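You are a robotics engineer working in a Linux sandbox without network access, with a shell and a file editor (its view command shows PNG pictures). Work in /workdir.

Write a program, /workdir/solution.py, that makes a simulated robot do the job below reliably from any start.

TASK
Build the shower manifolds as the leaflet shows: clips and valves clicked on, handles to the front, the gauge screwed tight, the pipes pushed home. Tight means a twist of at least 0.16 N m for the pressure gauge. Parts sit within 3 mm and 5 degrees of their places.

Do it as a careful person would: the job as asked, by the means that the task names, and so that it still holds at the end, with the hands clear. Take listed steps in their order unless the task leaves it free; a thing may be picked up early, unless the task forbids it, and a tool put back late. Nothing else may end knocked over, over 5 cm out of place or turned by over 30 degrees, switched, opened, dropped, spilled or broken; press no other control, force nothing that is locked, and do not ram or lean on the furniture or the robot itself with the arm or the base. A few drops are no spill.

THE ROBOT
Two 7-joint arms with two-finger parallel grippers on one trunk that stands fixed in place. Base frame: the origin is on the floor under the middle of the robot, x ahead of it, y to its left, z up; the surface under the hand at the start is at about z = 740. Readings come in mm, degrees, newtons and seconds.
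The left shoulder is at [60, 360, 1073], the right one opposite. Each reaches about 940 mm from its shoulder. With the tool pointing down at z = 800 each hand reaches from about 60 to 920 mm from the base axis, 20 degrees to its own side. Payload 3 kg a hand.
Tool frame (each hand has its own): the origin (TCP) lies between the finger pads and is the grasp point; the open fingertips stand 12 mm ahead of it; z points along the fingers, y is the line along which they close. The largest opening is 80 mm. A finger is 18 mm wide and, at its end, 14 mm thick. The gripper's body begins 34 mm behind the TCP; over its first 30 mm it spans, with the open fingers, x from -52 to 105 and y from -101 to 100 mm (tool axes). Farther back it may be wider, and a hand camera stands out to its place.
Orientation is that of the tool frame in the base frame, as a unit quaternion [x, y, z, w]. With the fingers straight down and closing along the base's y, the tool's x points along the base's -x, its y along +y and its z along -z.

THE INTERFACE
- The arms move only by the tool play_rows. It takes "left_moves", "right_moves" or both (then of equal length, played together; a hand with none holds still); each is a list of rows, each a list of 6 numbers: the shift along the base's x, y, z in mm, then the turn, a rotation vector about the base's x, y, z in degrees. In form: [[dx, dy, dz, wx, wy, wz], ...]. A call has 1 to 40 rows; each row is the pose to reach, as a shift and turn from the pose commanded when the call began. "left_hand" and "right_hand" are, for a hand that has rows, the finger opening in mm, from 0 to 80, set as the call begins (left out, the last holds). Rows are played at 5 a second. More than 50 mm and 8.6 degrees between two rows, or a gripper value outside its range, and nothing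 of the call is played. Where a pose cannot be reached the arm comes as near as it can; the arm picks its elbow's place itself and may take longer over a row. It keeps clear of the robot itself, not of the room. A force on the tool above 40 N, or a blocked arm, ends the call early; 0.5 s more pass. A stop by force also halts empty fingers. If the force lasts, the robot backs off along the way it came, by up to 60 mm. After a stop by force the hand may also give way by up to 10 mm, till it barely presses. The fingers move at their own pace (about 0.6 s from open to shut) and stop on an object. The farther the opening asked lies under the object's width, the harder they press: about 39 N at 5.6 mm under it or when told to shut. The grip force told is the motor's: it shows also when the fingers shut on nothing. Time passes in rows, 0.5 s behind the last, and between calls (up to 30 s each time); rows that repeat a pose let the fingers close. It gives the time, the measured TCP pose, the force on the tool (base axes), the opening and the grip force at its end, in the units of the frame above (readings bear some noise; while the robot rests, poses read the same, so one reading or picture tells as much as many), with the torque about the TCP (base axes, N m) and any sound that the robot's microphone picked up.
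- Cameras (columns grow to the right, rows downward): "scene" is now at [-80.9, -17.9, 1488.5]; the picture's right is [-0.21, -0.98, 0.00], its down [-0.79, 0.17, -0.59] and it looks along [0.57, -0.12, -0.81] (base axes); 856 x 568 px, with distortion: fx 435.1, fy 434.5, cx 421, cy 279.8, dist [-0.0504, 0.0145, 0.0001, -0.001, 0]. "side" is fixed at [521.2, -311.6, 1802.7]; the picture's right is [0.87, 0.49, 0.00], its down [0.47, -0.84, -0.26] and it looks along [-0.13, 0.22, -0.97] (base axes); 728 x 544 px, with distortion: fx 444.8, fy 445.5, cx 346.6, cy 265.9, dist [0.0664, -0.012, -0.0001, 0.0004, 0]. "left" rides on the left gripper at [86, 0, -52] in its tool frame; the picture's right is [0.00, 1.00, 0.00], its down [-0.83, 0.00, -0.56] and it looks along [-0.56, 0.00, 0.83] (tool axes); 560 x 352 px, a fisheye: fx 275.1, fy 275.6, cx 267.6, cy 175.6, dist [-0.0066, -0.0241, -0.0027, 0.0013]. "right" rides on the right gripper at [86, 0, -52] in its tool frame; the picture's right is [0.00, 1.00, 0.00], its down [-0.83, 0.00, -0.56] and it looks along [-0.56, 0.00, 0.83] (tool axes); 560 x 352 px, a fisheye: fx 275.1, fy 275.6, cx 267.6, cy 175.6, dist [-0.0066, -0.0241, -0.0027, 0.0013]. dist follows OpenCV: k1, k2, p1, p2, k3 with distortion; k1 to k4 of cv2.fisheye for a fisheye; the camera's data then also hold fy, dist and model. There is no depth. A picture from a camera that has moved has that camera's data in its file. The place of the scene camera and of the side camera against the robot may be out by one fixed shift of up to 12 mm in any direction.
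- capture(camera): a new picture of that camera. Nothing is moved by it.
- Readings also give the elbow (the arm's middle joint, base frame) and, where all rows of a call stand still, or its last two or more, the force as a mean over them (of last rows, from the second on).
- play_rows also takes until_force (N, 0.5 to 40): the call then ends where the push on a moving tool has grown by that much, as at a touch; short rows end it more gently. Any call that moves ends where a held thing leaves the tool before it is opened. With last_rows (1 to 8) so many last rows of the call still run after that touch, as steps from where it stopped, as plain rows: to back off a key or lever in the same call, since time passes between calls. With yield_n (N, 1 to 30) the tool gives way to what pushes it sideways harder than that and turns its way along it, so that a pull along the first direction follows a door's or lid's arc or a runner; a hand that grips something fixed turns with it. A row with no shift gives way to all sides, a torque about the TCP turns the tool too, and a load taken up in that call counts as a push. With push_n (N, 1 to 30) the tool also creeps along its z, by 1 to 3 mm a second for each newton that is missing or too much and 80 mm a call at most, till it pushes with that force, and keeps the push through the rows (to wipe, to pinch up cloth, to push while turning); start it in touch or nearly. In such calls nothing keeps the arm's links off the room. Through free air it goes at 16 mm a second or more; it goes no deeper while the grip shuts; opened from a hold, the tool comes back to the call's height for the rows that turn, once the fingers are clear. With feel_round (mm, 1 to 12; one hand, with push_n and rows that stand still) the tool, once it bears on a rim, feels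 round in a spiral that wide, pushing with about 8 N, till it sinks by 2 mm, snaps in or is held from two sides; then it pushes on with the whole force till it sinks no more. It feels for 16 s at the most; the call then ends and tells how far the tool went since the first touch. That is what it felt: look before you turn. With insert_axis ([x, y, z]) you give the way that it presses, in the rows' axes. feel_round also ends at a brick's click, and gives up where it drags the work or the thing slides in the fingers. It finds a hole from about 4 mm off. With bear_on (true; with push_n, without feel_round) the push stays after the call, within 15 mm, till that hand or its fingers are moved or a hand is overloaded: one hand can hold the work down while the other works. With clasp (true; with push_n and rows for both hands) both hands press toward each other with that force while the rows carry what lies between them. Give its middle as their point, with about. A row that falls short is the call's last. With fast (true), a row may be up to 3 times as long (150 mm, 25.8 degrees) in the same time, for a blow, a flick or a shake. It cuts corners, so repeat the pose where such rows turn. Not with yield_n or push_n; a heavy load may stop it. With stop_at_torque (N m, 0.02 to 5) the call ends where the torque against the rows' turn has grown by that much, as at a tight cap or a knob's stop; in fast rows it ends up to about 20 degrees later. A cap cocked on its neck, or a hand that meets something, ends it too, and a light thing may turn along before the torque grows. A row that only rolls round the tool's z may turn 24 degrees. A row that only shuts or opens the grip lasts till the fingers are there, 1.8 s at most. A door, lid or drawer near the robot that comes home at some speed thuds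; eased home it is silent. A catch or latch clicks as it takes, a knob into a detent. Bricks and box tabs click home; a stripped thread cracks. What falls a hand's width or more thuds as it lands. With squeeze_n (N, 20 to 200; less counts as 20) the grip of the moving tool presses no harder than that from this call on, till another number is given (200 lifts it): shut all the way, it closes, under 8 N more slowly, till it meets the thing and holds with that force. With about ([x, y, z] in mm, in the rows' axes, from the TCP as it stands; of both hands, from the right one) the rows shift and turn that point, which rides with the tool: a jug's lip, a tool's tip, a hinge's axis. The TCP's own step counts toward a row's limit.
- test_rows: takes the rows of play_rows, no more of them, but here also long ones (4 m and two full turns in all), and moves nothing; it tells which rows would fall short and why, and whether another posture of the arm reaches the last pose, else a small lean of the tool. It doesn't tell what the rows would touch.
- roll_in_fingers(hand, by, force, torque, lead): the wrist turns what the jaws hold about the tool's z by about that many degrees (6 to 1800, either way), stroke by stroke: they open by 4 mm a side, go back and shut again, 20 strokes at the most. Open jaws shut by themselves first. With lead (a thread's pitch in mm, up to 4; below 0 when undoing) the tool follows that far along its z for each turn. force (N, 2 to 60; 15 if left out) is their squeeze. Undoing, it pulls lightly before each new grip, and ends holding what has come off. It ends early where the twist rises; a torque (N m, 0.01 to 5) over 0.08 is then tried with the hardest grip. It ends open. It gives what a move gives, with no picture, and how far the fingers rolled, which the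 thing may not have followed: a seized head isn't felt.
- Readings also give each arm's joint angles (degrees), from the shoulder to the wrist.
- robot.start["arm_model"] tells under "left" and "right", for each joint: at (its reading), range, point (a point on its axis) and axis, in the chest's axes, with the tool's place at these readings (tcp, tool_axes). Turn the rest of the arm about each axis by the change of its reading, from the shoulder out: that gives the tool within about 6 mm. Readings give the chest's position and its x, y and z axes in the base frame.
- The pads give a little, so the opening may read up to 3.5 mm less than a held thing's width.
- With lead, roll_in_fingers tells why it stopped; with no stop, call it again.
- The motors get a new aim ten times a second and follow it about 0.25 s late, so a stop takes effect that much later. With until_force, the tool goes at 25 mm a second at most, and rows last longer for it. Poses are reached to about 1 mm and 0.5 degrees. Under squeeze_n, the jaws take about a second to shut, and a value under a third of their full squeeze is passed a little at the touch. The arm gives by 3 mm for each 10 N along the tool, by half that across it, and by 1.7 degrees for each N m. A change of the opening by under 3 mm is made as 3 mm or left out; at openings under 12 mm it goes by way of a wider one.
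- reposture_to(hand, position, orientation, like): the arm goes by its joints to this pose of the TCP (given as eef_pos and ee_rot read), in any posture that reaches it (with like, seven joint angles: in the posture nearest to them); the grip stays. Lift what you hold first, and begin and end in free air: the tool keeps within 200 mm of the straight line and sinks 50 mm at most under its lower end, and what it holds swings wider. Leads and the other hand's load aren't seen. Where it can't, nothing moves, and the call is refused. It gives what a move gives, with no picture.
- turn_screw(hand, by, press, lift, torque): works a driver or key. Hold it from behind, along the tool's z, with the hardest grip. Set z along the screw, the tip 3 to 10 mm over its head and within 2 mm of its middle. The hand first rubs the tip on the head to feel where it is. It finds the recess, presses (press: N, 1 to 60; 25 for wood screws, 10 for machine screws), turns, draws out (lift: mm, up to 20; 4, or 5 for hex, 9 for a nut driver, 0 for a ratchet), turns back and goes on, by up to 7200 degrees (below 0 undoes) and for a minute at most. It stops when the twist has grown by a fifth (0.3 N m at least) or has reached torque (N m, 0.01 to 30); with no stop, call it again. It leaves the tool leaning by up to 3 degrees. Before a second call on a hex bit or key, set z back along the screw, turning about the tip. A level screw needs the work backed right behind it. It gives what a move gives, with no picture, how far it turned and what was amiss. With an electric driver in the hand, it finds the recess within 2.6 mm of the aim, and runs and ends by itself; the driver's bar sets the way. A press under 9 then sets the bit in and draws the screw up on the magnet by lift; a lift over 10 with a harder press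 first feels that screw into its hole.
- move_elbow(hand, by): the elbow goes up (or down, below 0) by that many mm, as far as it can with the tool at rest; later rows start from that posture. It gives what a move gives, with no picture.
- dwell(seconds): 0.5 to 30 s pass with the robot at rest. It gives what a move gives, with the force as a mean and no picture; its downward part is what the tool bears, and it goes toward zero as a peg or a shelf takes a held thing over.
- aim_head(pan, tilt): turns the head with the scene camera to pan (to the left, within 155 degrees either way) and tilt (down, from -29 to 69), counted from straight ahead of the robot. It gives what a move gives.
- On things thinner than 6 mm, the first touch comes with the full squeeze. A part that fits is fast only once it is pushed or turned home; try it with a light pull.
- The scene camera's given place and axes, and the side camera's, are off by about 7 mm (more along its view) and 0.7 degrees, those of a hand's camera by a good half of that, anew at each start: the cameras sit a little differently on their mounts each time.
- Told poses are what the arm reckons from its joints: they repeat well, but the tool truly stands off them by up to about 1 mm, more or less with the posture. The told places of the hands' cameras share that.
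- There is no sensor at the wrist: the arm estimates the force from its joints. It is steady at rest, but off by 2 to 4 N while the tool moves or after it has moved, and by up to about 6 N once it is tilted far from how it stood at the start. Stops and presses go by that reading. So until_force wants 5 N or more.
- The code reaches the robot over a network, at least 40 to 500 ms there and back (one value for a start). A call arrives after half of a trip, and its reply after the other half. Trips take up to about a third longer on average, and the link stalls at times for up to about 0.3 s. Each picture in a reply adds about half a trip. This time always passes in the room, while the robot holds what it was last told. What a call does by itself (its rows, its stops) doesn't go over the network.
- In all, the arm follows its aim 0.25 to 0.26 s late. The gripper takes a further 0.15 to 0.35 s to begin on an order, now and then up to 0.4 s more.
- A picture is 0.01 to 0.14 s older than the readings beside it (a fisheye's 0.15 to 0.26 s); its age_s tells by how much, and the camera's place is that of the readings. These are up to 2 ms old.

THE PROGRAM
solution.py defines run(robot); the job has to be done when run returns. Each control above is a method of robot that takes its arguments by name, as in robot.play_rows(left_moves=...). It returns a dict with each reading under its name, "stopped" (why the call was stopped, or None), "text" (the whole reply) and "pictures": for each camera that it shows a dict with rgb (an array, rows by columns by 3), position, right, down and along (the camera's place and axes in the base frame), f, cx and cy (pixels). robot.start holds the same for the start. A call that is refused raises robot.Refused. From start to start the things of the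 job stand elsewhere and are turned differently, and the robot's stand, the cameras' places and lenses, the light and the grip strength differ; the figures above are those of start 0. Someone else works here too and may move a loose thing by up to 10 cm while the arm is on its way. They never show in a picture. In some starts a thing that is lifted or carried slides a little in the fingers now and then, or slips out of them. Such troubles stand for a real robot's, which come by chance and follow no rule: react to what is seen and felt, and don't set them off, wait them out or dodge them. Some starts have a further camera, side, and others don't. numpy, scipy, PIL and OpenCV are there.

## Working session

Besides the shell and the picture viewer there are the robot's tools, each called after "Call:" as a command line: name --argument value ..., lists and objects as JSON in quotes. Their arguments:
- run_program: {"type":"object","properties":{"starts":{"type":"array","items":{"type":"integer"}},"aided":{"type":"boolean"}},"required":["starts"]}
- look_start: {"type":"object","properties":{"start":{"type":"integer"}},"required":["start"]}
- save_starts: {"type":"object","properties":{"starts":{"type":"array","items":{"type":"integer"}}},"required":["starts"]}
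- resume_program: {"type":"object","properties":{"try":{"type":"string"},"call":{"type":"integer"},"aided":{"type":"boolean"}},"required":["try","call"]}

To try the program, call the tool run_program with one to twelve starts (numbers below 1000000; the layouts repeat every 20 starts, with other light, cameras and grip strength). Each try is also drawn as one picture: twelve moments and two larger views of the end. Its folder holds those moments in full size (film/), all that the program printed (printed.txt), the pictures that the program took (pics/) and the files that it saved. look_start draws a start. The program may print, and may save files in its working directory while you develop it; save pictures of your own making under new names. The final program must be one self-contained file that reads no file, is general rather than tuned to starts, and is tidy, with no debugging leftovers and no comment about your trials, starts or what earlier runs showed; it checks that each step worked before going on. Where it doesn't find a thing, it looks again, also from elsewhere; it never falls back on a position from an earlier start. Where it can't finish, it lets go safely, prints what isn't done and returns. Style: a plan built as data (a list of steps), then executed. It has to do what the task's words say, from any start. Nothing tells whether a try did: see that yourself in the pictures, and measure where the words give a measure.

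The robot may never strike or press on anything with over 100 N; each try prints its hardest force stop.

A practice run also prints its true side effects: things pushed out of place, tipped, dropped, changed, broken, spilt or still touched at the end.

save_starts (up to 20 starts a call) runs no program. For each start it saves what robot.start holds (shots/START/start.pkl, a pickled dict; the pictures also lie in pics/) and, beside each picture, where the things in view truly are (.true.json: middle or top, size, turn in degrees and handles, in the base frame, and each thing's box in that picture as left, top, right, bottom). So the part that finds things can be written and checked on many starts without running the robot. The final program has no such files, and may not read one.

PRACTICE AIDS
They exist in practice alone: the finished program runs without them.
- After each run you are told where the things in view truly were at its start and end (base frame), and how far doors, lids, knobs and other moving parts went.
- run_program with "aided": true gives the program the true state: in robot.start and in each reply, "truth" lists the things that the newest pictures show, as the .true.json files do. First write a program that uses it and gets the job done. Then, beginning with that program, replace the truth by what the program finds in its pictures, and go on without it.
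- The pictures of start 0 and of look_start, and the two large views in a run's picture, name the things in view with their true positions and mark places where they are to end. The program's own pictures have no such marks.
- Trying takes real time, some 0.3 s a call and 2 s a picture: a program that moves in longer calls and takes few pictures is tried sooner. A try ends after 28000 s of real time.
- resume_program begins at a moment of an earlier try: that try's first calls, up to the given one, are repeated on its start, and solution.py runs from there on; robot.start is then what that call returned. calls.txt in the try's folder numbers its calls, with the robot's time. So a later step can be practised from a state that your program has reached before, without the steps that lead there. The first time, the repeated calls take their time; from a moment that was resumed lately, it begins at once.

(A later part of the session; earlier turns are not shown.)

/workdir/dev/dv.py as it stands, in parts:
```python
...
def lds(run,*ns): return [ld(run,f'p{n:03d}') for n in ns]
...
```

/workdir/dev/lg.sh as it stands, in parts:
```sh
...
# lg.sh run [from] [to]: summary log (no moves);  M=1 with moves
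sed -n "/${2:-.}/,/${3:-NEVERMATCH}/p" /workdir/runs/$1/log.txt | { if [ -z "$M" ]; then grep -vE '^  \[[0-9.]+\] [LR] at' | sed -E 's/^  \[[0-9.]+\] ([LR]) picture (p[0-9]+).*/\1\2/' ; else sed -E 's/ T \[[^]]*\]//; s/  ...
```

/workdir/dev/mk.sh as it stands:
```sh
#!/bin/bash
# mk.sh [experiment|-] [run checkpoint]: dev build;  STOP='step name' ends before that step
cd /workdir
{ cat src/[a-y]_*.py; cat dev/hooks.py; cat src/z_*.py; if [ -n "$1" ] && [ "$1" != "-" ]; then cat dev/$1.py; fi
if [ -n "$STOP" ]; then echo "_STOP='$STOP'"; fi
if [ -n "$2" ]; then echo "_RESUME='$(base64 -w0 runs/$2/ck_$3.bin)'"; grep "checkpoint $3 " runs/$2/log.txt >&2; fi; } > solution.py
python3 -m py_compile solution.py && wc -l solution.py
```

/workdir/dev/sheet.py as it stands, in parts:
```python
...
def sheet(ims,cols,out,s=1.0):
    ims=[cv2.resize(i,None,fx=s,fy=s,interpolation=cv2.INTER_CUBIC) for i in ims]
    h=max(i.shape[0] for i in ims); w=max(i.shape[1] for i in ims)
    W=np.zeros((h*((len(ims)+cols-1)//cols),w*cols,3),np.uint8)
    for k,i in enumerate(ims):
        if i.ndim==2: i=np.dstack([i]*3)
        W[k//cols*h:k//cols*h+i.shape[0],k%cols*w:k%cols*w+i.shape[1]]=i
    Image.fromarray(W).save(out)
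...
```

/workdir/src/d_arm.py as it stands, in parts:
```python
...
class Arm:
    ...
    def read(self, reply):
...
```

Call:
resume_program --try "032_start402" --call 137

```text
start 402: the program ran to its end; ended at 214 s after 9 calls; force stops 0; side effects: mf clip0 is still touched; picture: runs/036_start402/film.png
truly, at the start (base frame, mm): hot manifold middle [558.0, 373.0, 785.0], turned 1.0 degrees; red pipe tail middle [644.0, -262.0, 797.0], turned -90.0 degrees; red pipe tail middle [643.0, -337.0, 797.0], turned -90.0 degrees; cold manifold middle [559.0, 292.0, 785.0], turned 1.0 degrees; blue pipe tail middle [569.0, -261.0, 797.0], turned -90.0 degrees; blue pipe tail middle [568.0, -336.0, 797.0], turned -90.0 degrees; blue pipe tail middle [568.0, -411.0, 797.0], turned -90.0 degrees; red push-fit valve middle [486.0, -261.0, 784.0], turned -90.0 degrees; red push-fit valve middle [486.0, -336.0, 784.0], turned -90.0 degrees; blue push-fit valve middle [406.0, -261.0, 784.0], turned -90.0 degrees; blue push-fit valve middle [406.0, -336.0, 784.0], turned -90.0 degrees; blue push-fit valve middle [405.0, -411.0, 784.0], turned -90.0 degrees; saddle clip middle [460.0, 214.0, 760.0], turned 88.0 degrees; saddle clip middle [526.0, 215.0, 767.0], turned -89.0 degrees; saddle clip middle [606.0, 216.0, 767.0], turned -89.0 degrees; saddle clip middle [702.0, 207.0, 760.0], turned -5.0 degrees
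truly, at the end (base frame, mm): hot manifold middle [605.0, 11.0, 784.0], turned -90.0 degrees; red pipe tail middle [644.0, -262.0, 797.0], turned -90.0 degrees; red pipe tail middle [643.0, -337.0, 797.0], turned -90.0 degrees; cold manifold middle [495.0, 12.0, 784.0], turned -90.0 degrees; blue pipe tail middle [569.0, -261.0, 797.0], turned -90.0 degrees; blue pipe tail middle [568.0, -336.0, 797.0], turned -90.0 degrees; blue pipe tail middle [568.0, -411.0, 797.0], turned -90.0 degrees; red push-fit valve middle [486.0, -261.0, 784.0], turned -90.0 degrees; red push-fit valve middle [486.0, -336.0, 784.0], turned -90.0 degrees; blue push-fit valve middle [406.0, -261.0, 784.0], turned -90.0 degrees; blue push-fit valve middle [406.0, -336.0, 784.0], turned -90.0 degrees; blue push-fit valve middle [405.0, -411.0, 784.0], turned -90.0 degrees; saddle clip middle [520.0, -761.0, 979.0], turned -1.0 degrees; saddle clip middle [605.0, 82.0, 777.0], turned -90.0 degrees; saddle clip middle [495.0, 82.0, 777.0], turned -90.0 degrees; saddle clip middle [702.0, 207.0, 760.0], turned -35.0 degrees
[519.1 461.7 989.8] [-15.2  -7.    3.  139.6   0.1  47.1 -12.3]
[519.  740.3 989.2] [-29.   13.2 -11.  114.1   3.2  52.9 -41.7]
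[519.  740.3 989.2] [-29.   13.2 -11.  114.1   3.2  52.9 -41.7]
[ 518.9 -760.   990.4] [ -8.1  18.2 -35.5 110.7  13.2  54.7 -49.6]
```

```bash
cd /workdir && dev/mk.sh -
```

```text
2289 solution.py
```

Call:
run_program --starts '[403,410,411,412,413,414,415,416,417,418,419]'

```text
start 403: the program ran to its end; ended at 817 s after 423 calls; force stops 0; side effects: none; picture: runs/037_start403/film.png
truly, at the start (base frame, mm): hot manifold middle [434.0, 238.0, 785.0], turned 0.0 degrees; red pipe tail middle [538.0, -410.0, 797.0], turned -89.0 degrees; red pipe tail middle [539.0, -485.0, 797.0], turned -89.0 degrees; cold manifold middle [434.0, 157.0, 785.0], turned 0.0 degrees; blue pipe tail middle [463.0, -410.0, 797.0], turned -89.0 degrees; blue pipe tail middle [464.0, -485.0, 797.0], turned -89.0 degrees; blue pipe tail middle [465.0, -560.0, 797.0], turned -89.0 degrees; red push-fit valve middle [381.0, -411.0, 784.0], turned -89.0 degrees; red push-fit valve middle [381.0, -486.0, 784.0], turned -89.0 degrees; blue push-fit valve middle [301.0, -412.0, 784.0], turned -89.0 degrees; blue push-fit valve middle [284.0, -463.0, 763.0], turned 124.0 degrees; blue push-fit valve middle [302.0, -562.0, 784.0], turned -89.0 degrees; saddle clip middle [320.0, 80.0, 767.0], turned -90.0 degrees; saddle clip middle [388.0, 67.0, 760.0], turned 117.0 degrees; saddle clip middle [480.0, 80.0, 767.0], turned -90.0 degrees; saddle clip middle [560.0, 80.0, 767.0], turned -90.0 degrees
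truly, at the end (base frame, mm): hot manifold middle [505.0, -140.0, 784.0], turned -90.0 degrees; red pipe tail middle [506.0, -162.0, 876.0], turned -91.0 degrees; red pipe tail middle [505.0, -107.0, 876.0], turned -90.0 degrees; cold manifold middle [395.0, -140.0, 784.0], turned -90.0 degrees; blue pipe tail middle [396.0, -106.0, 876.0], turned -89.0 degrees; blue pipe tail middle [396.0, -161.0, 876.0], turned -91.0 degrees; blue pipe tail middle [396.0, -217.0, 876.0], turned -88.0 degrees; red push-fit valve middle [498.0, -161.0, 821.0], turned -91.0 degrees; red push-fit valve middle [497.0, -106.0, 821.0], turned -90.0 degrees; blue push-fit valve middle [388.0, -161.0, 821.0], turned -90.0 degrees; blue push-fit valve middle [388.0, -216.0, 821.0], turned -88.0 degrees; blue push-fit valve middle [388.0, -106.0, 821.0], turned -90.0 degrees; saddle clip middle [505.0, -68.0, 777.0], turned -90.0 degrees; saddle clip middle [395.0, -252.0, 777.0], turned 90.0 degrees; saddle clip middle [395.0, -68.0, 777.0], turned -90.0 degrees; saddle clip middle [505.0, -252.0, 777.0], turned 90.0 degrees
hot manifold: the red manifold slipped out of the fingers

start 410: the program ran to its end; ended at 674 s after 384 calls; force stops 0; side effects: none; picture: runs/037_start410/film.png
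truly, at the start (base frame, mm): hot manifold middle [544.0, 229.0, 785.0], turned 1.0 degrees; red pipe tail middle [646.0, -423.0, 797.0], turned -93.0 degrees; red pipe tail middle [642.0, -498.0, 797.0], turned -93.0 degrees; cold manifold middle [546.0, 148.0, 785.0], turned 1.0 degrees; blue pipe tail middle [571.0, -420.0, 797.0], turned -93.0 degrees; blue pipe tail middle [568.0, -495.0, 797.0], turned -93.0 degrees; blue pipe tail middle [564.0, -570.0, 797.0], turned -93.0 degrees; red push-fit valve middle [488.0, -416.0, 784.0], turned -93.0 degrees; red push-fit valve middle [485.0, -491.0, 784.0], turned -93.0 degrees; blue push-fit valve middle [408.0, -412.0, 784.0], turned -93.0 degrees; blue push-fit valve middle [405.0, -487.0, 784.0], turned -93.0 degrees; blue push-fit valve middle [402.0, -562.0, 784.0], turned -93.0 degrees; saddle clip middle [433.0, 69.0, 767.0], turned -89.0 degrees; saddle clip middle [513.0, 71.0, 767.0], turned -89.0 degrees; saddle clip middle [593.0, 72.0, 767.0], turned -89.0 degrees; saddle clip middle [673.0, 74.0, 767.0], turned -89.0 degrees
truly, at the end (base frame, mm): hot manifold middle [605.0, -140.0, 784.0], turned -90.0 degrees; red pipe tail middle [606.0, -107.0, 876.0], turned -93.0 degrees; red pipe tail middle [605.0, -162.0, 876.0], turned -122.0 degrees; cold manifold middle [495.0, -139.0, 784.0], turned -90.0 degrees; blue pipe tail middle [495.0, -106.0, 876.0], turned -122.0 degrees; blue pipe tail middle [495.0, -161.0, 876.0], turned -123.0 degrees; blue pipe tail middle [496.0, -216.0, 876.0], turned -119.0 degrees; red push-fit valve middle [597.0, -106.0, 821.0], turned -90.0 degrees; red push-fit valve middle [597.0, -161.0, 821.0], turned -90.0 degrees; blue push-fit valve middle [488.0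, -161.0, 821.0], turned -89.0 degrees; blue push-fit valve middle [488.0, -105.0, 821.0], turned -90.0 degrees; blue push-fit valve middle [488.0, -216.0, 821.0], turned -88.0 degrees; saddle clip middle [605.0, -68.0, 777.0], turned -90.0 degrees; saddle clip middle [495.0, -252.0, 777.0], turned -90.0 degrees; saddle clip middle [495.0, -68.0, 777.0], turned -90.0 degrees; saddle clip middle [605.0, -252.0, 777.0], turned -90.0 degrees
red valve 2: the red valve slipped out of the fingers
blue valve 2: the blue valve slipped out of the fingers
blue valve 2: the blue valve slipped out of the fingers

start 411: the program ran to its end; ended at 793 s after 402 calls; force stops 1, the hardest at 40 N; side effects: none; picture: runs/037_start411/film.png
truly, at the start (base frame, mm): hot manifold middle [523.0, 336.0, 785.0], turned -1.0 degrees; red pipe tail middle [606.0, -330.0, 797.0], turned -91.0 degrees; red pipe tail middle [605.0, -405.0, 797.0], turned -91.0 degrees; cold manifold middle [522.0, 255.0, 785.0], turned -1.0 degrees; blue pipe tail middle [531.0, -329.0, 797.0], turned -91.0 degrees; blue pipe tail middle [530.0, -404.0, 797.0], turned -91.0 degrees; blue pipe tail middle [529.0, -479.0, 797.0], turned -91.0 degrees; red push-fit valve middle [448.0, -328.0, 784.0], turned -91.0 degrees; red push-fit valve middle [447.0, -403.0, 784.0], turned -91.0 degrees; blue push-fit valve middle [368.0, -328.0, 784.0], turned -91.0 degrees; blue push-fit valve middle [367.0, -403.0, 784.0], turned -91.0 degrees; blue push-fit valve middle [366.0, -478.0, 784.0], turned -91.0 degrees; saddle clip middle [407.0, 179.0, 767.0], turned -91.0 degrees; saddle clip middle [487.0, 178.0, 767.0], turned -91.0 degrees; saddle clip middle [563.0, 166.0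, 760.0], turned 48.0 degrees; saddle clip middle [647.0, 176.0, 767.0], turned -91.0 degrees
truly, at the end (base frame, mm): hot manifold middle [555.0, -40.0, 784.0], turned -90.0 degrees; red pipe tail middle [555.0, -7.0, 876.0], turned -90.0 degrees; red pipe tail middle [556.0, -61.0, 876.0], turned -91.0 degrees; cold manifold middle [445.0, -40.0, 784.0], turned -90.0 degrees; blue pipe tail middle [446.0, -6.0, 876.0], turned -90.0 degrees; blue pipe tail middle [445.0, -62.0, 876.0], turned -90.0 degrees; blue pipe tail middle [445.0, -116.0, 876.0], turned -89.0 degrees; red push-fit valve middle [547.0, -6.0, 821.0], turned -91.0 degrees; red push-fit valve middle [547.0, -61.0, 821.0], turned -90.0 degrees; blue push-fit valve middle [437.0, -116.0, 821.0], turned -89.0 degrees; blue push-fit valve middle [437.0, -61.0, 821.0], turned -89.0 degrees; blue push-fit valve middle [438.0, -6.0, 821.0], turned -90.0 degrees; saddle clip middle [445.0, 32.0, 777.0], turned -90.0 degrees; saddle clip middle [555.0, 32.0, 777.0], turned -90.0 degrees; saddle clip middle [445.0, -152.0, 777.0], turned 90.0 degrees; saddle clip middle [555.0, -152.0, 777.0], turned 90.0 degrees
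red valve 2: the red valve slipped out of the fingers

start 412: the program ran to its end; ended at 1020 s after 867 calls; force stops 0; side effects: none; picture: runs/037_start412/film.png
truly, at the start (base frame, mm): hot manifold middle [526.0, 334.0, 785.0], turned 0.0 degrees; red pipe tail middle [595.0, -340.0, 797.0], turned -88.0 degrees; red pipe tail middle [598.0, -415.0, 797.0], turned -88.0 degrees; cold manifold middle [526.0, 253.0, 785.0], turned 0.0 degrees; blue pipe tail middle [520.0, -342.0, 797.0], turned -88.0 degrees; blue pipe tail middle [523.0, -417.0, 797.0], turned -88.0 degrees; blue pipe tail middle [525.0, -492.0, 797.0], turned -88.0 degrees; red push-fit valve middle [437.0, -345.0, 784.0], turned -88.0 degrees; red push-fit valve middle [440.0, -420.0, 784.0], turned -88.0 degrees; blue push-fit valve middle [358.0, -348.0, 784.0], turned -88.0 degrees; blue push-fit valve middle [360.0, -423.0, 784.0], turned -88.0 degrees; blue push-fit valve middle [363.0, -498.0, 784.0], turned -88.0 degrees; saddle clip middle [412.0, 176.0, 767.0], turned -90.0 degrees; saddle clip middle [492.0, 176.0, 767.0], turned -90.0 degrees; saddle clip middle [572.0, 176.0, 767.0], turned -90.0 degrees; saddle clip middle [652.0, 176.0, 767.0], turned -90.0 degrees
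truly, at the end (base frame, mm): hot manifold middle [556.0, 219.0, 815.0], turned -28.0 degrees; red pipe tail middle [595.0, -340.0, 797.0], turned -88.0 degrees; red pipe tail middle [598.0, -415.0, 797.0], turned -88.0 degrees; cold manifold middle [526.0, 253.0, 785.0], turned 0.0 degrees; blue pipe tail middle [520.0, -342.0, 797.0], turned -88.0 degrees; blue pipe tail middle [523.0, -417.0, 797.0], turned -88.0 degrees; blue pipe tail middle [525.0, -492.0, 797.0], turned -88.0 degrees; red push-fit valve middle [437.0, -345.0, 784.0], turned -88.0 degrees; red push-fit valve middle [440.0, -420.0, 784.0], turned -88.0 degrees; blue push-fit valve middle [358.0, -348.0, 784.0], turned -88.0 degrees; blue push-fit valve middle [360.0, -423.0, 784.0], turned -88.0 degrees; blue push-fit valve middle [363.0, -498.0, 784.0], turned -88.0 degrees; saddle clip middle [412.0, 176.0, 767.0], turned -90.0 degrees; saddle clip middle [492.0, 176.0, 767.0], turned -90.0 degrees; saddle clip middle [572.0, 176.0, 767.0], turned -94.0 degrees; saddle clip middle [658.0, 120.0, 755.0], turned 89.0 degrees
hot manifold: the red manifold slipped out of the fingers
hot manifold: no part for the hot manifold is in sight
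hot manifold: no part for the hot manifold is in sight
hot manifold: no part for the hot manifold is in sight
hot manifold: no part for the hot manifold is in sight
hot manifold: no part for the hot manifold is in sight
hot manifold: no part for the hot manifold is in sight
hot manifold: no part for the hot manifold is in sight
not done: hot manifold, cold manifold, cold left clip, hot left clip, cold right clip, hot right clip, gauge, red valve 1, red valve 2, blue valve 1, blue valve 2, blue valve 3, check before the pipes, red pipe 1, red pipe 2, blue pipe 1, blue pipe 2, blue pipe 3, final check, clearing the hands

start 413: the program ran to its end; ended at 728 s after 408 calls; force stops 0; side effects: none; picture: runs/037_start413/film.png
truly, at the start (base frame, mm): hot manifold middle [471.0, 382.0, 785.0], turned -1.0 degrees; red pipe tail middle [584.0, -279.0, 797.0], turned -91.0 degrees; red pipe tail middle [582.0, -354.0, 797.0], turned -91.0 degrees; cold manifold middle [469.0, 301.0, 785.0], turned -1.0 degrees; blue pipe tail middle [509.0, -278.0, 797.0], turned -91.0 degrees; blue pipe tail middle [507.0, -353.0, 797.0], turned -91.0 degrees; blue pipe tail middle [506.0, -428.0, 797.0], turned -91.0 degrees; red push-fit valve middle [426.0, -277.0, 784.0], turned -91.0 degrees; red push-fit valve middle [404.0, -369.0, 763.0], turned -143.0 degrees; blue push-fit valve middle [346.0, -275.0, 784.0], turned -91.0 degrees; blue push-fit valve middle [345.0, -350.0, 784.0], turned -91.0 degrees; blue push-fit valve middle [343.0, -425.0, 784.0], turned -91.0 degrees; saddle clip middle [353.0, 227.0, 767.0], turned -91.0 degrees; saddle clip middle [433.0, 225.0, 767.0], turned -91.0 degrees; saddle clip middle [513.0, 223.0,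 767.0], turned -91.0 degrees; saddle clip middle [593.0, 221.0, 767.0], turned -91.0 degrees
truly, at the end (base frame, mm): hot manifold middle [555.0, 10.0, 784.0], turned -90.0 degrees; red pipe tail middle [555.0, 44.0, 876.0], turned -91.0 degrees; red pipe tail middle [555.0, -11.0, 876.0], turned -91.0 degrees; cold manifold middle [445.0, 12.0, 784.0], turned -90.0 degrees; blue pipe tail middle [446.0, -9.0, 876.0], turned -121.0 degrees; blue pipe tail middle [446.0, -63.0, 876.0], turned -91.0 degrees; blue pipe tail middle [446.0, 46.0, 876.0], turned -121.0 degrees; red push-fit valve middle [547.0, 44.0, 821.0], turned -90.0 degrees; red push-fit valve middle [547.0, -11.0, 821.0], turned -91.0 degrees; blue push-fit valve middle [438.0, -64.0, 821.0], turned -90.0 degrees; blue push-fit valve middle [438.0, -9.0, 821.0], turned -90.0 degrees; blue push-fit valve middle [438.0, 46.0, 821.0], turned -90.0 degrees; saddle clip middle [555.0, -102.0, 777.0], turned -90.0 degrees; saddle clip middle [555.0, 82.0, 777.0], turned -90.0 degrees; saddle clip middle [445.0, 82.0, 777.0], turned -90.0 degrees; saddle clip middle [445.0, -102.0, 777.0], turned -90.0 degrees
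blue valve 1: the blue valve slipped out of the fingers

start 414: the program ran to its end; ended at 728 s after 356 calls; force stops 2, the hardest at 40 N; side effects: none; picture: runs/037_start414/film.png
truly, at the start (base frame, mm): hot manifold middle [477.0, 224.0, 785.0], turned -1.0 degrees; red pipe tail middle [594.0, -404.0, 797.0], turned -89.0 degrees; red pipe tail middle [596.0, -479.0, 797.0], turned -89.0 degrees; cold manifold middle [475.0, 143.0, 785.0], turned -1.0 degrees; blue pipe tail middle [519.0, -405.0, 797.0], turned -89.0 degrees; blue pipe tail middle [521.0, -480.0, 797.0], turned -89.0 degrees; blue pipe tail middle [522.0, -555.0, 797.0], turned -89.0 degrees; red push-fit valve middle [437.0, -406.0, 784.0], turned -89.0 degrees; red push-fit valve middle [438.0, -481.0, 784.0], turned -89.0 degrees; blue push-fit valve middle [357.0, -408.0, 784.0], turned -89.0 degrees; blue push-fit valve middle [358.0, -483.0, 784.0], turned -89.0 degrees; blue push-fit valve middle [362.0, -547.0, 784.0], turned 17.0 degrees; saddle clip middle [359.0, 69.0, 767.0], turned -91.0 degrees; saddle clip middle [439.0, 67.0, 767.0], turned -91.0 degrees; saddle clip middle [519.0, 65.0, 767.0], turned -91.0 degrees; saddle clip middle [618.0, 73.0, 760.0], turned 111.0 degrees
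truly, at the end (base frame, mm): hot manifold middle [555.0, -140.0, 784.0], turned -90.0 degrees; red pipe tail middle [556.0, -106.0, 876.0], turned -88.0 degrees; red pipe tail middle [556.0, -161.0, 876.0], turned -89.0 degrees; cold manifold middle [445.0, -140.0, 784.0], turned -90.0 degrees; blue pipe tail middle [446.0, -106.0, 876.0], turned -89.0 degrees; blue pipe tail middle [446.0, -216.0, 876.0], turned -88.0 degrees; blue pipe tail middle [446.0, -160.0, 876.0], turned -90.0 degrees; red push-fit valve middle [547.0, -106.0, 821.0], turned -90.0 degrees; red push-fit valve middle [547.0, -161.0, 821.0], turned -90.0 degrees; blue push-fit valve middle [438.0, -216.0, 821.0], turned -90.0 degrees; blue push-fit valve middle [438.0, -161.0, 821.0], turned -90.0 degrees; blue push-fit valve middle [438.0, -106.0, 821.0], turned -89.0 degrees; saddle clip middle [445.0, -252.0, 777.0], turned -91.0 degrees; saddle clip middle [555.0, -68.0, 777.0], turned -90.0 degrees; saddle clip middle [445.0, -68.0, 777.0], turned -90.0 degrees; saddle clip middle [555.0, -252.0, 777.0], turned 90.0 degrees
cold left clip: the clip is not where it was

start 415: the program ran to its end; ended at 759 s after 443 calls; force stops 0; side effects: none; picture: runs/037_start415/film.png
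truly, at the start (base frame, mm): hot manifold middle [531.0, 328.0, 785.0], turned -2.0 degrees; red pipe tail middle [649.0, -305.0, 797.0], turned -88.0 degrees; red pipe tail middle [652.0, -380.0, 797.0], turned -88.0 degrees; cold manifold middle [528.0, 247.0, 785.0], turned -2.0 degrees; blue pipe tail middle [574.0, -308.0, 797.0], turned -88.0 degrees; blue pipe tail middle [577.0, -383.0, 797.0], turned -88.0 degrees; blue pipe tail middle [579.0, -458.0, 797.0], turned -88.0 degrees; red push-fit valve middle [491.0, -311.0, 784.0], turned -88.0 degrees; red push-fit valve middle [494.0, -386.0, 784.0], turned -88.0 degrees; blue push-fit valve middle [411.0, -314.0, 784.0], turned -88.0 degrees; blue push-fit valve middle [424.0, -415.0, 764.0], turned 107.0 degrees; blue push-fit valve middle [417.0, -464.0, 784.0], turned -88.0 degrees; saddle clip middle [428.0, 166.0, 760.0], turned 18.0 degrees; saddle clip middle [490.0, 172.0, 767.0], turned -92.0 degrees; saddle clip middle [570.0, 168.0, 767.0], turned -92.0 degrees; saddle clip middle [635.0, 165.0, 760.0], turned 69.0 degrees
truly, at the end (base frame, mm): hot manifold middle [605.0, -39.0, 784.0], turned -90.0 degrees; red pipe tail middle [604.0, -60.0, 876.0], turned -90.0 degrees; red pipe tail middle [605.0, -5.0, 876.0], turned -87.0 degrees; cold manifold middle [495.0, -40.0, 784.0], turned -90.0 degrees; blue pipe tail middle [495.0, -7.0, 876.0], turned -87.0 degrees; blue pipe tail middle [496.0, -62.0, 876.0], turned -89.0 degrees; blue pipe tail middle [495.0, -117.0, 876.0], turned -87.0 degrees; red push-fit valve middle [597.0, -5.0, 821.0], turned -90.0 degrees; red push-fit valve middle [597.0, -60.0, 821.0], turned -92.0 degrees; blue push-fit valve middle [488.0, -61.0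, 821.0], turned -91.0 degrees; blue push-fit valve middle [488.0, -116.0, 821.0], turned -89.0 degrees; blue push-fit valve middle [488.0, -6.0, 821.0], turned -90.0 degrees; saddle clip middle [605.0, 32.0, 777.0], turned 90.0 degrees; saddle clip middle [495.0, -152.0, 777.0], turned -90.0 degrees; saddle clip middle [495.0, 32.0, 777.0], turned -90.0 degrees; saddle clip middle [605.0, -152.0, 777.0], turned 90.0 degrees
gauge: the gauge slipped out of the fingers

start 416: the program ran to its end; ended at 724 s after 374 calls; force stops 2, the hardest at 40 N; side effects: none; picture: runs/037_start416/film.png
truly, at the start (base frame, mm): hot manifold middle [477.0, 334.0, 785.0], turned -1.0 degrees; red pipe tail middle [598.0, -334.0, 797.0], turned -90.0 degrees; red pipe tail middle [599.0, -409.0, 797.0], turned -90.0 degrees; cold manifold middle [475.0, 253.0, 785.0], turned -1.0 degrees; blue pipe tail middle [523.0, -335.0, 797.0], turned -90.0 degrees; blue pipe tail middle [524.0, -410.0, 797.0], turned -90.0 degrees; blue pipe tail middle [524.0, -485.0, 797.0], turned -90.0 degrees; red push-fit valve middle [440.0, -335.0, 784.0], turned -90.0 degrees; red push-fit valve middle [441.0, -410.0, 784.0], turned -90.0 degrees; blue push-fit valve middle [360.0, -336.0, 784.0], turned -90.0 degrees; blue push-fit valve middle [361.0, -411.0, 784.0], turned -90.0 degrees; blue push-fit valve middle [362.0, -486.0, 784.0], turned -90.0 degrees; saddle clip middle [360.0, 178.0, 767.0], turned -91.0 degrees; saddle clip middle [440.0, 177.0, 767.0], turned -91.0 degrees; saddle clip middle [503.0, 169.0, 760.0], turned 54.0 degrees; saddle clip middle [600.0, 174.0, 767.0], turned -91.0 degrees
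truly, at the end (base frame, mm): hot manifold middle [555.0, -40.0, 784.0], turned -90.0 degrees; red pipe tail middle [557.0, -5.0, 876.0], turned -89.0 degrees; red pipe tail middle [556.0, -61.0, 876.0], turned -91.0 degrees; cold manifold middle [445.0, -40.0, 784.0], turned -90.0 degrees; blue pipe tail middle [446.0, -61.0, 876.0], turned -90.0 degrees; blue pipe tail middle [446.0, -116.0, 876.0], turned -89.0 degrees; blue pipe tail middle [446.0, -6.0, 876.0], turned -90.0 degrees; red push-fit valve middle [548.0, -61.0, 821.0], turned -91.0 degrees; red push-fit valve middle [548.0, -6.0, 821.0], turned -91.0 degrees; blue push-fit valve middle [438.0, -116.0, 821.0], turned -90.0 degrees; blue push-fit valve middle [438.0, -61.0, 821.0], turned -90.0 degrees; blue push-fit valve middle [438.0, -6.0, 821.0], turned -91.0 degrees; saddle clip middle [555.0, 32.0, 777.0], turned -90.0 degrees; saddle clip middle [445.0, -152.0, 777.0], turned -90.0 degrees; saddle clip middle [555.0, -152.0, 777.0], turned 90.0 degrees; saddle clip middle [445.0, 32.0, 777.0], turned -90.0 degrees

start 417: the program ran to its end; ended at 808 s after 411 calls; force stops 1, the hardest at 40 N; side effects: none; picture: runs/037_start417/film.png
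truly, at the start (base frame, mm): hot manifold middle [484.0, 283.0, 785.0], turned -2.0 degrees; red pipe tail middle [607.0, -367.0, 797.0], turned -91.0 degrees; red pipe tail middle [607.0, -442.0, 797.0], turned -91.0 degrees; cold manifold middle [481.0, 202.0, 785.0], turned -2.0 degrees; blue pipe tail middle [532.0, -366.0, 797.0], turned -91.0 degrees; blue pipe tail middle [532.0, -441.0, 797.0], turned -91.0 degrees; blue pipe tail middle [531.0, -516.0, 797.0], turned -91.0 degrees; red push-fit valve middle [450.0, -365.0, 784.0], turned -91.0 degrees; red push-fit valve middle [449.0, -440.0, 784.0], turned -91.0 degrees; blue push-fit valve middle [370.0, -364.0, 784.0], turned -91.0 degrees; blue push-fit valve middle [370.0, -473.0, 763.0], turned -118.0 degrees; blue push-fit valve middle [368.0, -514.0, 784.0], turned -91.0 degrees; saddle clip middle [365.0, 128.0, 767.0], turned -92.0 degrees; saddle clip middle [445.0, 126.0, 767.0], turned -92.0 degrees; saddle clip middle [543.0, 141.0, 760.0], turned 125.0 degrees; saddle clip middle [605.0, 122.0, 767.0], turned -92.0 degrees
truly, at the end (base frame, mm): hot manifold middle [555.0, -90.0, 784.0], turned -90.0 degrees; red pipe tail middle [556.0, -111.0, 876.0], turned -92.0 degrees; red pipe tail middle [556.0, -56.0, 876.0], turned -89.0 degrees; cold manifold middle [445.0, -90.0, 784.0], turned -90.0 degrees; blue pipe tail middle [446.0, -56.0, 876.0], turned -90.0 degrees; blue pipe tail middle [445.0, -111.0, 876.0], turned -90.0 degrees; blue pipe tail middle [446.0, -166.0, 876.0], turned -90.0 degrees; red push-fit valve middle [547.0, -56.0, 821.0], turned -90.0 degrees; red push-fit valve middle [548.0, -111.0, 821.0], turned -91.0 degrees; blue push-fit valve middle [438.0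, -111.0, 821.0], turned -89.0 degrees; blue push-fit valve middle [438.0, -166.0, 821.0], turned -90.0 degrees; blue push-fit valve middle [438.0, -56.0, 821.0], turned -90.0 degrees; saddle clip middle [445.0, -18.0, 777.0], turned -90.0 degrees; saddle clip middle [555.0, -18.0, 777.0], turned -90.0 degrees; saddle clip middle [555.0, -202.0, 777.0], turned 90.0 degrees; saddle clip middle [445.0, -202.0, 777.0], turned -90.0 degrees
blue valve 3: the blue valve slipped out of the fingers

start 418: the program ran to its end; ended at 659 s after 367 calls; force stops 0; side effects: none; picture: runs/037_start418/film.png
truly, at the start (base frame, mm): hot manifold middle [430.0, 336.0, 785.0], turned 0.0 degrees; red pipe tail middle [533.0, -323.0, 797.0], turned -89.0 degrees; red pipe tail middle [534.0, -398.0, 797.0], turned -89.0 degrees; cold manifold middle [430.0, 255.0, 785.0], turned 0.0 degrees; blue pipe tail middle [458.0, -324.0, 797.0], turned -89.0 degrees; blue pipe tail middle [459.0, -399.0, 797.0], turned -89.0 degrees; blue pipe tail middle [459.0, -474.0, 797.0], turned -89.0 degrees; red push-fit valve middle [360.0, -340.0, 763.0], turned 98.0 degrees; red push-fit valve middle [376.0, -400.0, 784.0], turned -89.0 degrees; blue push-fit valve middle [295.0, -326.0, 784.0], turned -89.0 degrees; blue push-fit valve middle [296.0, -401.0, 784.0], turned -89.0 degrees; blue push-fit valve middle [297.0, -476.0, 784.0], turned -89.0 degrees; saddle clip middle [316.0, 178.0, 767.0], turned -90.0 degrees; saddle clip middle [396.0, 178.0, 767.0], turned -90.0 degrees; saddle clip middle [476.0, 179.0, 767.0], turned -90.0 degrees; saddle clip middle [556.0, 179.0, 767.0], turned -90.0 degrees
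truly, at the end (base frame, mm): hot manifold middle [505.0, -40.0, 784.0], turned -90.0 degrees; red pipe tail middle [505.0, -6.0, 876.0], turned -90.0 degrees; red pipe tail middle [506.0, -62.0, 876.0], turned -90.0 degrees; cold manifold middle [396.0, -40.0, 784.0], turned -90.0 degrees; blue pipe tail middle [396.0, -6.0, 876.0], turned -89.0 degrees; blue pipe tail middle [396.0, -61.0, 876.0], turned -89.0 degrees; blue pipe tail middle [396.0, -116.0, 876.0], turned -89.0 degrees; red push-fit valve middle [497.0, -61.0, 821.0], turned -90.0 degrees; red push-fit valve middle [497.0, -6.0, 821.0], turned -91.0 degrees; blue push-fit valve middle [388.0, -5.0, 821.0], turned -90.0 degrees; blue push-fit valve middle [388.0, -116.0, 821.0], turned -90.0 degrees; blue push-fit valve middle [388.0, -61.0, 821.0], turned -89.0 degrees; saddle clip middle [395.0, -152.0, 777.0], turned -90.0 degrees; saddle clip middle [505.0, 32.0, 777.0], turned -90.0 degrees; saddle clip middle [395.0, 32.0, 777.0], turned -90.0 degrees; saddle clip middle [505.0, -152.0, 777.0], turned 90.0 degrees

start 419: the program ran to its end; ended at 714 s after 348 calls; force stops 0; side effects: none; picture: runs/037_start419/film.png
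truly, at the start (base frame, mm): hot manifold middle [532.0, 375.0, 785.0], turned 0.0 degrees; red pipe tail middle [638.0, -256.0, 797.0], turned -89.0 degrees; red pipe tail middle [640.0, -331.0, 797.0], turned -89.0 degrees; cold manifold middle [532.0, 294.0, 785.0], turned 0.0 degrees; blue pipe tail middle [563.0, -257.0, 797.0], turned -89.0 degrees; blue pipe tail middle [565.0, -332.0, 797.0], turned -89.0 degrees; blue pipe tail middle [566.0, -407.0, 797.0], turned -89.0 degrees; red push-fit valve middle [471.0, -236.0, 763.0], turned 14.0 degrees; red push-fit valve middle [482.0, -334.0, 784.0], turned -89.0 degrees; blue push-fit valve middle [400.0, -261.0, 784.0], turned -89.0 degrees; blue push-fit valve middle [402.0, -336.0, 784.0], turned -89.0 degrees; blue push-fit valve middle [404.0, -411.0, 784.0], turned -89.0 degrees; saddle clip middle [418.0, 217.0, 767.0], turned -90.0 degrees; saddle clip middle [498.0, 217.0, 767.0], turned -90.0 degrees; saddle clip middle [578.0, 217.0, 767.0], turned -90.0 degrees; saddle clip middle [658.0, 217.0, 767.0], turned -90.0 degrees
truly, at the end (base frame, mm): hot manifold middle [605.0, 10.0, 784.0], turned -90.0 degrees; red pipe tail middle [606.0, 44.0, 876.0], turned -89.0 degrees; red pipe tail middle [605.0, -11.0, 876.0], turned -89.0 degrees; cold manifold middle [495.0, 11.0, 784.0], turned -90.0 degrees; blue pipe tail middle [497.0, 45.0, 876.0], turned -89.0 degrees; blue pipe tail middle [495.0, -11.0, 876.0], turned -89.0 degrees; blue pipe tail middle [495.0, -65.0, 876.0], turned -90.0 degrees; red push-fit valve middle [597.0, -11.0, 821.0], turned -90.0 degrees; red push-fit valve middle [597.0, 44.0, 821.0], turned -90.0 degrees; blue push-fit valve middle [488.0, 45.0, 821.0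], turned -90.0 degrees; blue push-fit valve middle [488.0, -65.0, 821.0], turned -91.0 degrees; blue push-fit valve middle [488.0, -10.0, 821.0], turned -90.0 degrees; saddle clip middle [495.0, 82.0, 777.0], turned -90.0 degrees; saddle clip middle [495.0, -102.0, 777.0], turned -90.0 degrees; saddle clip middle [605.0, 82.0, 777.0], turned -90.0 degrees; saddle clip middle [605.0, -102.0, 777.0], turned -91.0 degrees
```

```bash
cd /workdir && sed -n '/## hot manifold/,$p' runs/037_start412/log.txt | grep -v '^  loose' | sed -E 's/ F \[[^]]*\] T \[[^]]*\]//; s/ err \[[^]]*\]//; s/ q \[[^]]*\]//; s/ off .*bias.*//; s/ +/ /g' | cut -c1-200 | head -24; sed -n '/^def settle/,$p' src/e_find.py; sed -n '/^class Grid/,/^def refine/p' src/e_find.py | tail -n +12
python3 - <<'P'
exec(open('/workdir/dev/dv.py').read())
vs=lds('037_start412',21,22,23,24)
sheet([np.ascontiguousarray(v.rgb.astype(np.uint8)[::-1,::-1]) for v in vs],2,'/tmp/a.png')
P
```

```text
## hot manifold
 way mount red manifold 5 left left [548.6 332.6 774.1] [556.8 -60.9 760.3] None
 [74.7] L at [534.6 333.1 835.9] ypr [ 0. -0.1 0. ] op 36.7 g 0.0 {'left_hand': 37.0} 
 [74.7] L picture p020
 pick red manifold 0.8 [-0.1 0.7 -0.2] [-0. -0.2 0. ] hold [-14. 0. 19.] [ 0. 180. 0.] 0
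 [78.1] L at [535.5 332.8 780.9] ypr [ 0. -0.1 0. ] op 36.7 g 0.0 {'until_force': 9} 
 [79.3] L at [535.4 332.8 781. ] ypr [ 0. -0.2 0. ] op 23.9 g 43.8 {'left_hand': 0.0} 
 [80.7] L at [534.9 332.8 813. ] ypr [ 0. -0.1 -0.1] op 23.9 g 44.2 
 [82.9] L at [546. 147.7 843. ] ypr [ 0. 0.1 -43.7] op 0.0 g 34.1 SLIP stopped in row 7 (left hand): the held thing left the tool; the commanded pose is now the measured one 
!! TROUBLE hot manifold the red manifold slipped out of the fingers
 [85.8] L at [509.5 147.2 969.9] ypr [ 0.1 11.9 0.1] op 79.8 g 0.0 {'left_hand': 80.0} 
 [85.8] L picture p021
 [88.3] L at [545. 149.2 973.8] ypr [ 8.8 21.1 -44.5] op 79.8 g 0.1 {'left_hand': 80.0} 
 [88.3] L picture p022
 [90.7] L at [546.7 187. 960.2] ypr [ 7.8 7.6 -89.5] op 79.8 g 0.0 {'left_hand': 80.0} 
 [90.7] L picture p023
 [96.1] L at [513.7 266.3 942.8] ypr [-6.5 24.5 29.6] op 79.8 g 0.0 {'left_hand': 80.0} 
 [96.1] L picture p024
 [98.9] L at [469.1 277.5 940.3] ypr [ 2.2 7.7 -30.1] op 79.8 g 0.0 {'left_hand': 80.0} 
 [98.9] L picture p025
 [101.8] L at [502. 243.2 934.1] ypr [ 19.7 19.7 -88.6] op 79.8 g 0.1 {'left_hand': 80.0} 
 [101.8] L picture p026
 [106.6] L at [471.2 409.7 990.5] ypr [ 0. -0.3 0.3] op 79.8 g 0.1 
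 [110.3] R at [514.5 -68.1 943.3] ypr [ 6.3 24.3 -29.2] op 80.0 g 0.2 {'right_hand': 80.0} 
def settle(part, views, others):
    """Fits a part that rests on something: level if that meets the views, else leaning."""
    part.pose, share = locate(part, views, others, lift=0.6, lean=0.5)
    if share < 0.85:
        leaning, better = refine(part, views, others, lift=3.0, lean=6.0)
        if better > share + 0.06:
            part.pose, share = leaning, better - 0.03
    return share


def detect(views, centre, half, wanted, bench, least):
    """The parts of the wanted sorts, {(kind, colour): number}, that the views show in a patch of the room."""
    others = bench.solids()
    grid = Grid(views, centre, half, known=others)
    heights = bench.floor(np.dstack([grid.xy, grid.xy[..., 0]])).round(1)
    floors = [(z, ndimage.maximum_filter(heights == z, 15)) for z in np.unique(heights)]
    rails = [(bench.table + TRAY_HEIGHT + RAIL, 1.0)]
    candidates = [(match, Part(kind, colour, pose)) for (kind, colour), number in wanted.items() for match, pose
                  in guesses(grid, kind, colour, floors + rails * (kind == "manifold"), number + 2)[:2 * number + 4]]
    found = []
    for needed in (0.75, (0.75 + least) / 2, least):
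        def fits_in(part):
            taken = [s for p in found for s in p.solids] + [s for s in others if s.colour in RANK]
            return (sum(p.sort == part.sort for p in found) < wanted[part.sort] and clearance(part.points, taken) > -3
                    and clearance(np.array([s.pose.t for s in part.solids]), taken) > 0)

        for match, part in sorted(candidates, key=lambda c: -c[0]):
            if part not in found and fits_in(part):
                part.score = settle(part, views, others + [s for p in found for s in p.solids])
                part.match = match  #DEV
                if part.score > 0.85 and match > 0.55 and fits_in(part):
                    found.append(part)
        for _, part in sorted(candidates, key=lambda c: -c[1].score - 0.3 * c[0]):
            if part not in found and part.score > needed and fits_in(part):
                found.append(part)
        candidates = [c for c in candidates if c[1].score > 0.25]
    return found


        return [view.sample(view.project(points), image) for view, image in zip(self.views, images)]

    def seen(self, feature, z):
        """How much a feature shows at this height in each view: a colour, or an edge across a heading."""
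        if isinstance(feature, str):
            return np.array(self.level_cut([colour_map(v, feature) + m for v, m in zip(self.views, self.masks)], z))
        if z not in self.slopes:
            cuts = self.level_cut([shade(v.rgb) + m[..., None] for v, m in zip(self.views, self.masks)], z)
            self.slopes[z] = [np.array([cv2.Sobel(cut, -1, j, 1 - j) / 4 for cut in cuts]) for j in (0, 1)]
        (gx, gy), c, s = self.slopes[z], float(np.cos(np.radians(feature))), float(np.sin(np.radians(feature)))
        across, along = c * gx + s * gy, c * gy - s * gx
        return np.clip(np.hypot(across[..., 0], across[..., 1]) - np.hypot(along[..., 0], along[..., 1]), 0, 1)

    def agreed(self, feature, z):
        """The feature at this height as far as the views agree on it."""
        key = (feature, round(z / 3))
        if key not in self.slices:
            seen = self.seen(feature, 3.0 * key[1])
            count = (~np.isnan(seen)).sum(0)
            mean = np.nansum(seen, 0) / np.maximum(count, 1)
            least = np.nan_to_num(np.fmin.reduce(seen, 0))
            self.slices[key] = ((mean + least) / 2 * np.where(count < min(2, len(seen)), 0.8, 1)).astype(np.float32)
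        return self.slices[key]

    def match(self, feature, points):
        """For each place of the origin, the mean of the feature at the points."""
        total = np.zeros(self.xy.shape[:2], np.float32)
        n, m = total.shape
        for x, y, z in points:
            i, j = round(x / self.cell), round(y / self.cell)
            if abs(i) < n and abs(j) < m:
                total[max(0, -i):n - max(0, i), max(0, -j):m - max(0, j)] += \
                    self.agreed(feature, z)[max(0, i):n + min(0, i), max(0, j):m + min(0, j)]
        return total / len(points)

    def probe(self, probes, colour, pose):
        """For each place of the origin, how well the probes tell of a part at this pose."""
        if probes in EDGE_PROBES:
            a, b = (self.match(round(heading(pose.R @ across) / 18) % 10 * 18, pose(points))
                    for points, across in EDGE_PROBES[probes])
            return np.sqrt(a * b)
        shown, (on, off) = "white" if probes == "dial" else colour, PROBES[probes]
        return self.match(shown, pose(on)) - 0.6 * self.match(shown, pose(off))


def guesses(grid, kind, colour, floors, limit):
    """Likely poses of such parts, the best first. floors: for each height, where in the grid they may rest on it."""
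    found = []
    for resting, period, probes in RESTS[kind]:
        best = np.zeros(grid.xy.shape[:2], np.float32)
        choice, poses = np.zeros(best.shape, int), []
        for z, where in floors:
            for yaw in np.arange(0, period or 1, 3 if kind == "manifold" else 9):
                poses.append(level((0, 0, z), yaw) @ resting)
                score = where * grid.probe(probes, colour, poses[-1])
                choice[score > best] = len(poses) - 1
                best = np.maximum(best, score)
        peaks = np.argwhere((best > 0.33) & (best == ndimage.maximum_filter(best, 9)))
        last = []
        for i, j in sorted(peaks.tolist(), key=lambda p: -best[p[0], p[1]]):
            if len(last) < limit and all(np.hypot(i - a, j - b) > 5 for a, b in last):
                last.append((i, j))
                found.append((best[i, j], poses[choice[i, j]].shifted(vec(*grid.xy[i, j], 0))))
    return sorted(found, key=lambda f: -f[0])


def refine(part, views, others, shift=4.0, lift=2.0, lean=1.0, spin=6.0, reach=7):
```

View /tmp/a.png

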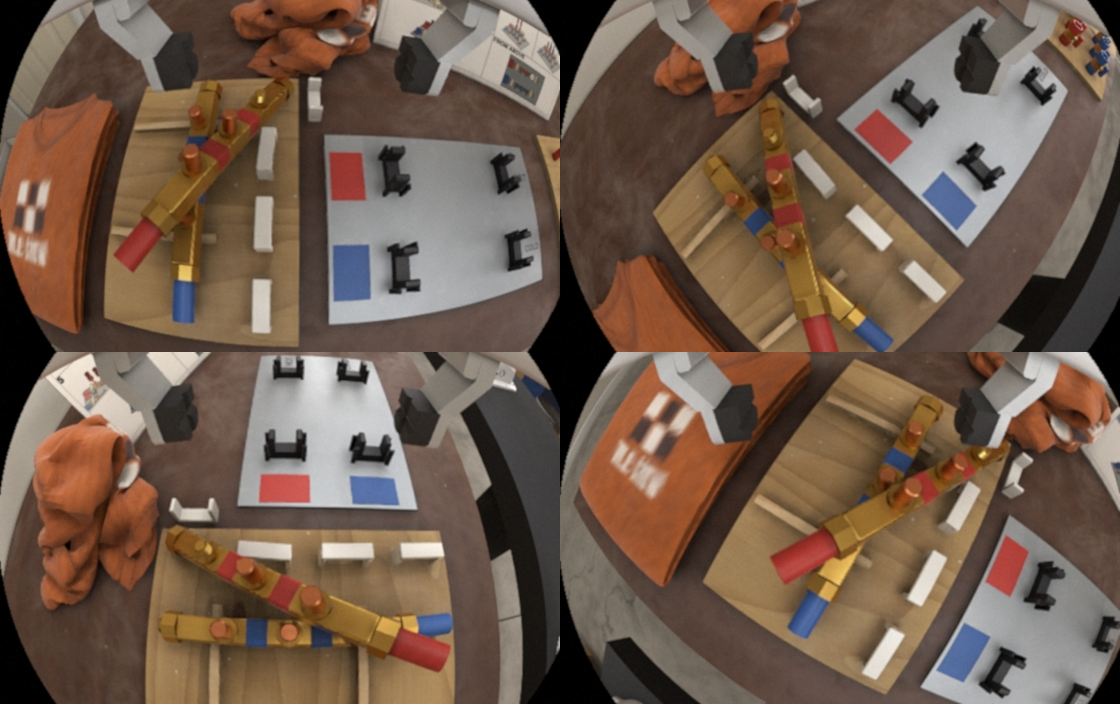

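```bash
cd /workdir && ls -t /tmp/*leaf* /workdir/*leaf* /workdir/dev/*leaf* runs/002_start0/pics runs/003_start0/pics 2>/dev/null | head -30; sed -n '/## hot manifold/,/## cold manifold/p' runs/037_start403/log.txt | grep -E 'SLIP|found|gone|way|pick' | sed -E 's/ F \[[^]]*\] T \[[^]]*\]//; s/ err \[[^]]*\]//; s/ q \[[^]]*\]//; s/ +/ /g' | cut -c1-170; grep -h -A12 SLIP runs/0[23]*/log.txt | grep -E 'SLIP|TROUBLE|found' | sed -E 's/ ypr.*//; s/ +/ /g; s/.*the (.*) slipped.*/\1/' | tr '\n' ' ' | sed 's/ \[[0-9.]*\] \([LR]\) at/\n\1/g' | cut -c1-170
```

```text
runs/003_start0/pics:
000_left.json
000_left.png
000_right.json
000_right.png
000_scene.json
000_scene.png
000_side.json
000_side.png
005_left.json
005_left.png
007_left.json
007_left.png
010_left.json
010_left.png
012_left.json
012_left.png
013_right.json
013_right.png
019_left.json
019_left.png

runs/002_start0/pics:
000_left.json
000_left.png
000_right.json
000_right.png
000_scene.json
000_scene.png
000_side.json
 way mount red manifold 7 left left [455.4 239.3 774. ] [ 506. -158.5 760.5] None
 pick red manifold 0.82 [ 0.3 0.1 -0.1] [ 0.1 0. -0.2] hold [-14. 0. 19.] [ 0. 180. 0.] 0
 [88.6] L at [442.7 239.1 812.6] ypr [ 0. -0.3 0.1] op 0.0 g 25.4 SLIP stopped in row 4 (left hand): the held thing left the tool; the commanded pose is now the measured 
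 found red manifold [459.6 239.1 774. ] [ 0. -0. 1.] 0.84
 way mount red manifold 29 left left [459.6 239.1 774. ] [ 506. -158.5 760.5] None
 pick red manifold 0.81 [-0.2 0.3 -0.1] [ 0.2 -0.1 -0.1] hold [-14. 0. 19.] [ 0. 180. 0.] 0

R [ 331.6 -487.9 894.7] blue valve  found blue valve [ 367.9 -584.9 759. ] [ 0.4 0.9 -0.3] 0.91 
L [474.1 375.8 812.4] red manifold  found red manifold [490.4 375.1 771.6] [-0. -0. 1.] 0.81 
R [ 380. -338.8 798.5] blue valve  found blue valve [ 397.3 -324.4 764.2] [0.3 0.9 0. ] 0.86 
R [ 376. -454.9 894.2] blue valve 
L [555. -43.8 800.3] red manifold  found red manifold [555.3 -60.8 770.6] [-0. 0. 1.] 0.85 
L [500.4 223.3 857.1] red manifold  found red manifold [508.3 325.9 762. ] [-0. -0.9 -0.3] 0.61 
L [525.7 120.1 835.8] clip  found clip [577.6 158.1 753.5] [-0. 1. -0.] 0.93 
R [ 412.2 -409.7 841.7] blue valve  found blue valve [ 412.2 -411.2 783.6] [ 0. -0. 1.] 0.85 
R [ 506.3 -506.8 841.7] red valve  found red valve [ 505.7 -507.2 783.8] [-0. -0. 1.] 0.93 
R [ 555.3 -467.4 957.4] blue pipe  found blue pipe [ 568.3 -519.9 797.5] [-0. -0. 1.] 0.98 
R [ 437.6 -429.8 894.6] blue valve  found blue valve [ 438.9 -543.4 764.6] [ 0.3 1. -0. ] 0.92 
R [ 557.9 -353. 924.6] blue valve  found blue valve [ 574.6 -419.6 783.6] [0. 0. 1.] 0.94 
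L [442.7 239.1 812.6] red manifold  found red manifold [459.6 239.1 774. ] [ 0. -0. 1.] 0.84 
R [ 527.1 -386.9 909.9] red valve  found red valve [ 504.5 -449.2 784.1] [-0. -0. 1.] 0.87 
R [ 414.6 -532.9 894.9] blue valve  found blue valve [ 407.8 -563.4 783.9] [0. 0. 1.] 0.93 
R [ 407.2 -564.2 842. ] blue valve  found blue valve [ 409.3 -564.3 784.1] [-0. 0. 1.] 0.92 
R [ 522.1 -171.8 910.1] red valve  found red valve [ 489. -273.8 760. ] [0.3 0.9 0.2] 0.84 
L [546. 147.7 843. ] red manifold 
R [ 371.6 -218.6 894.2] blue valve  found blue valve [ 391.8 -316.8 764.4] [ 0.3 1. -0. ] 0.93 
R [ 552.5 -341.9 902.7] gauge  found gauge [ 540.8 -395.9 781.8] [-0. 0. 1.] 0.96 
R [ 404.9 -449.4 910.9] blue valve  found blue valve [ 462. -498.8 778.6] [ 1. 0.2 -0. ] 0.89 
```

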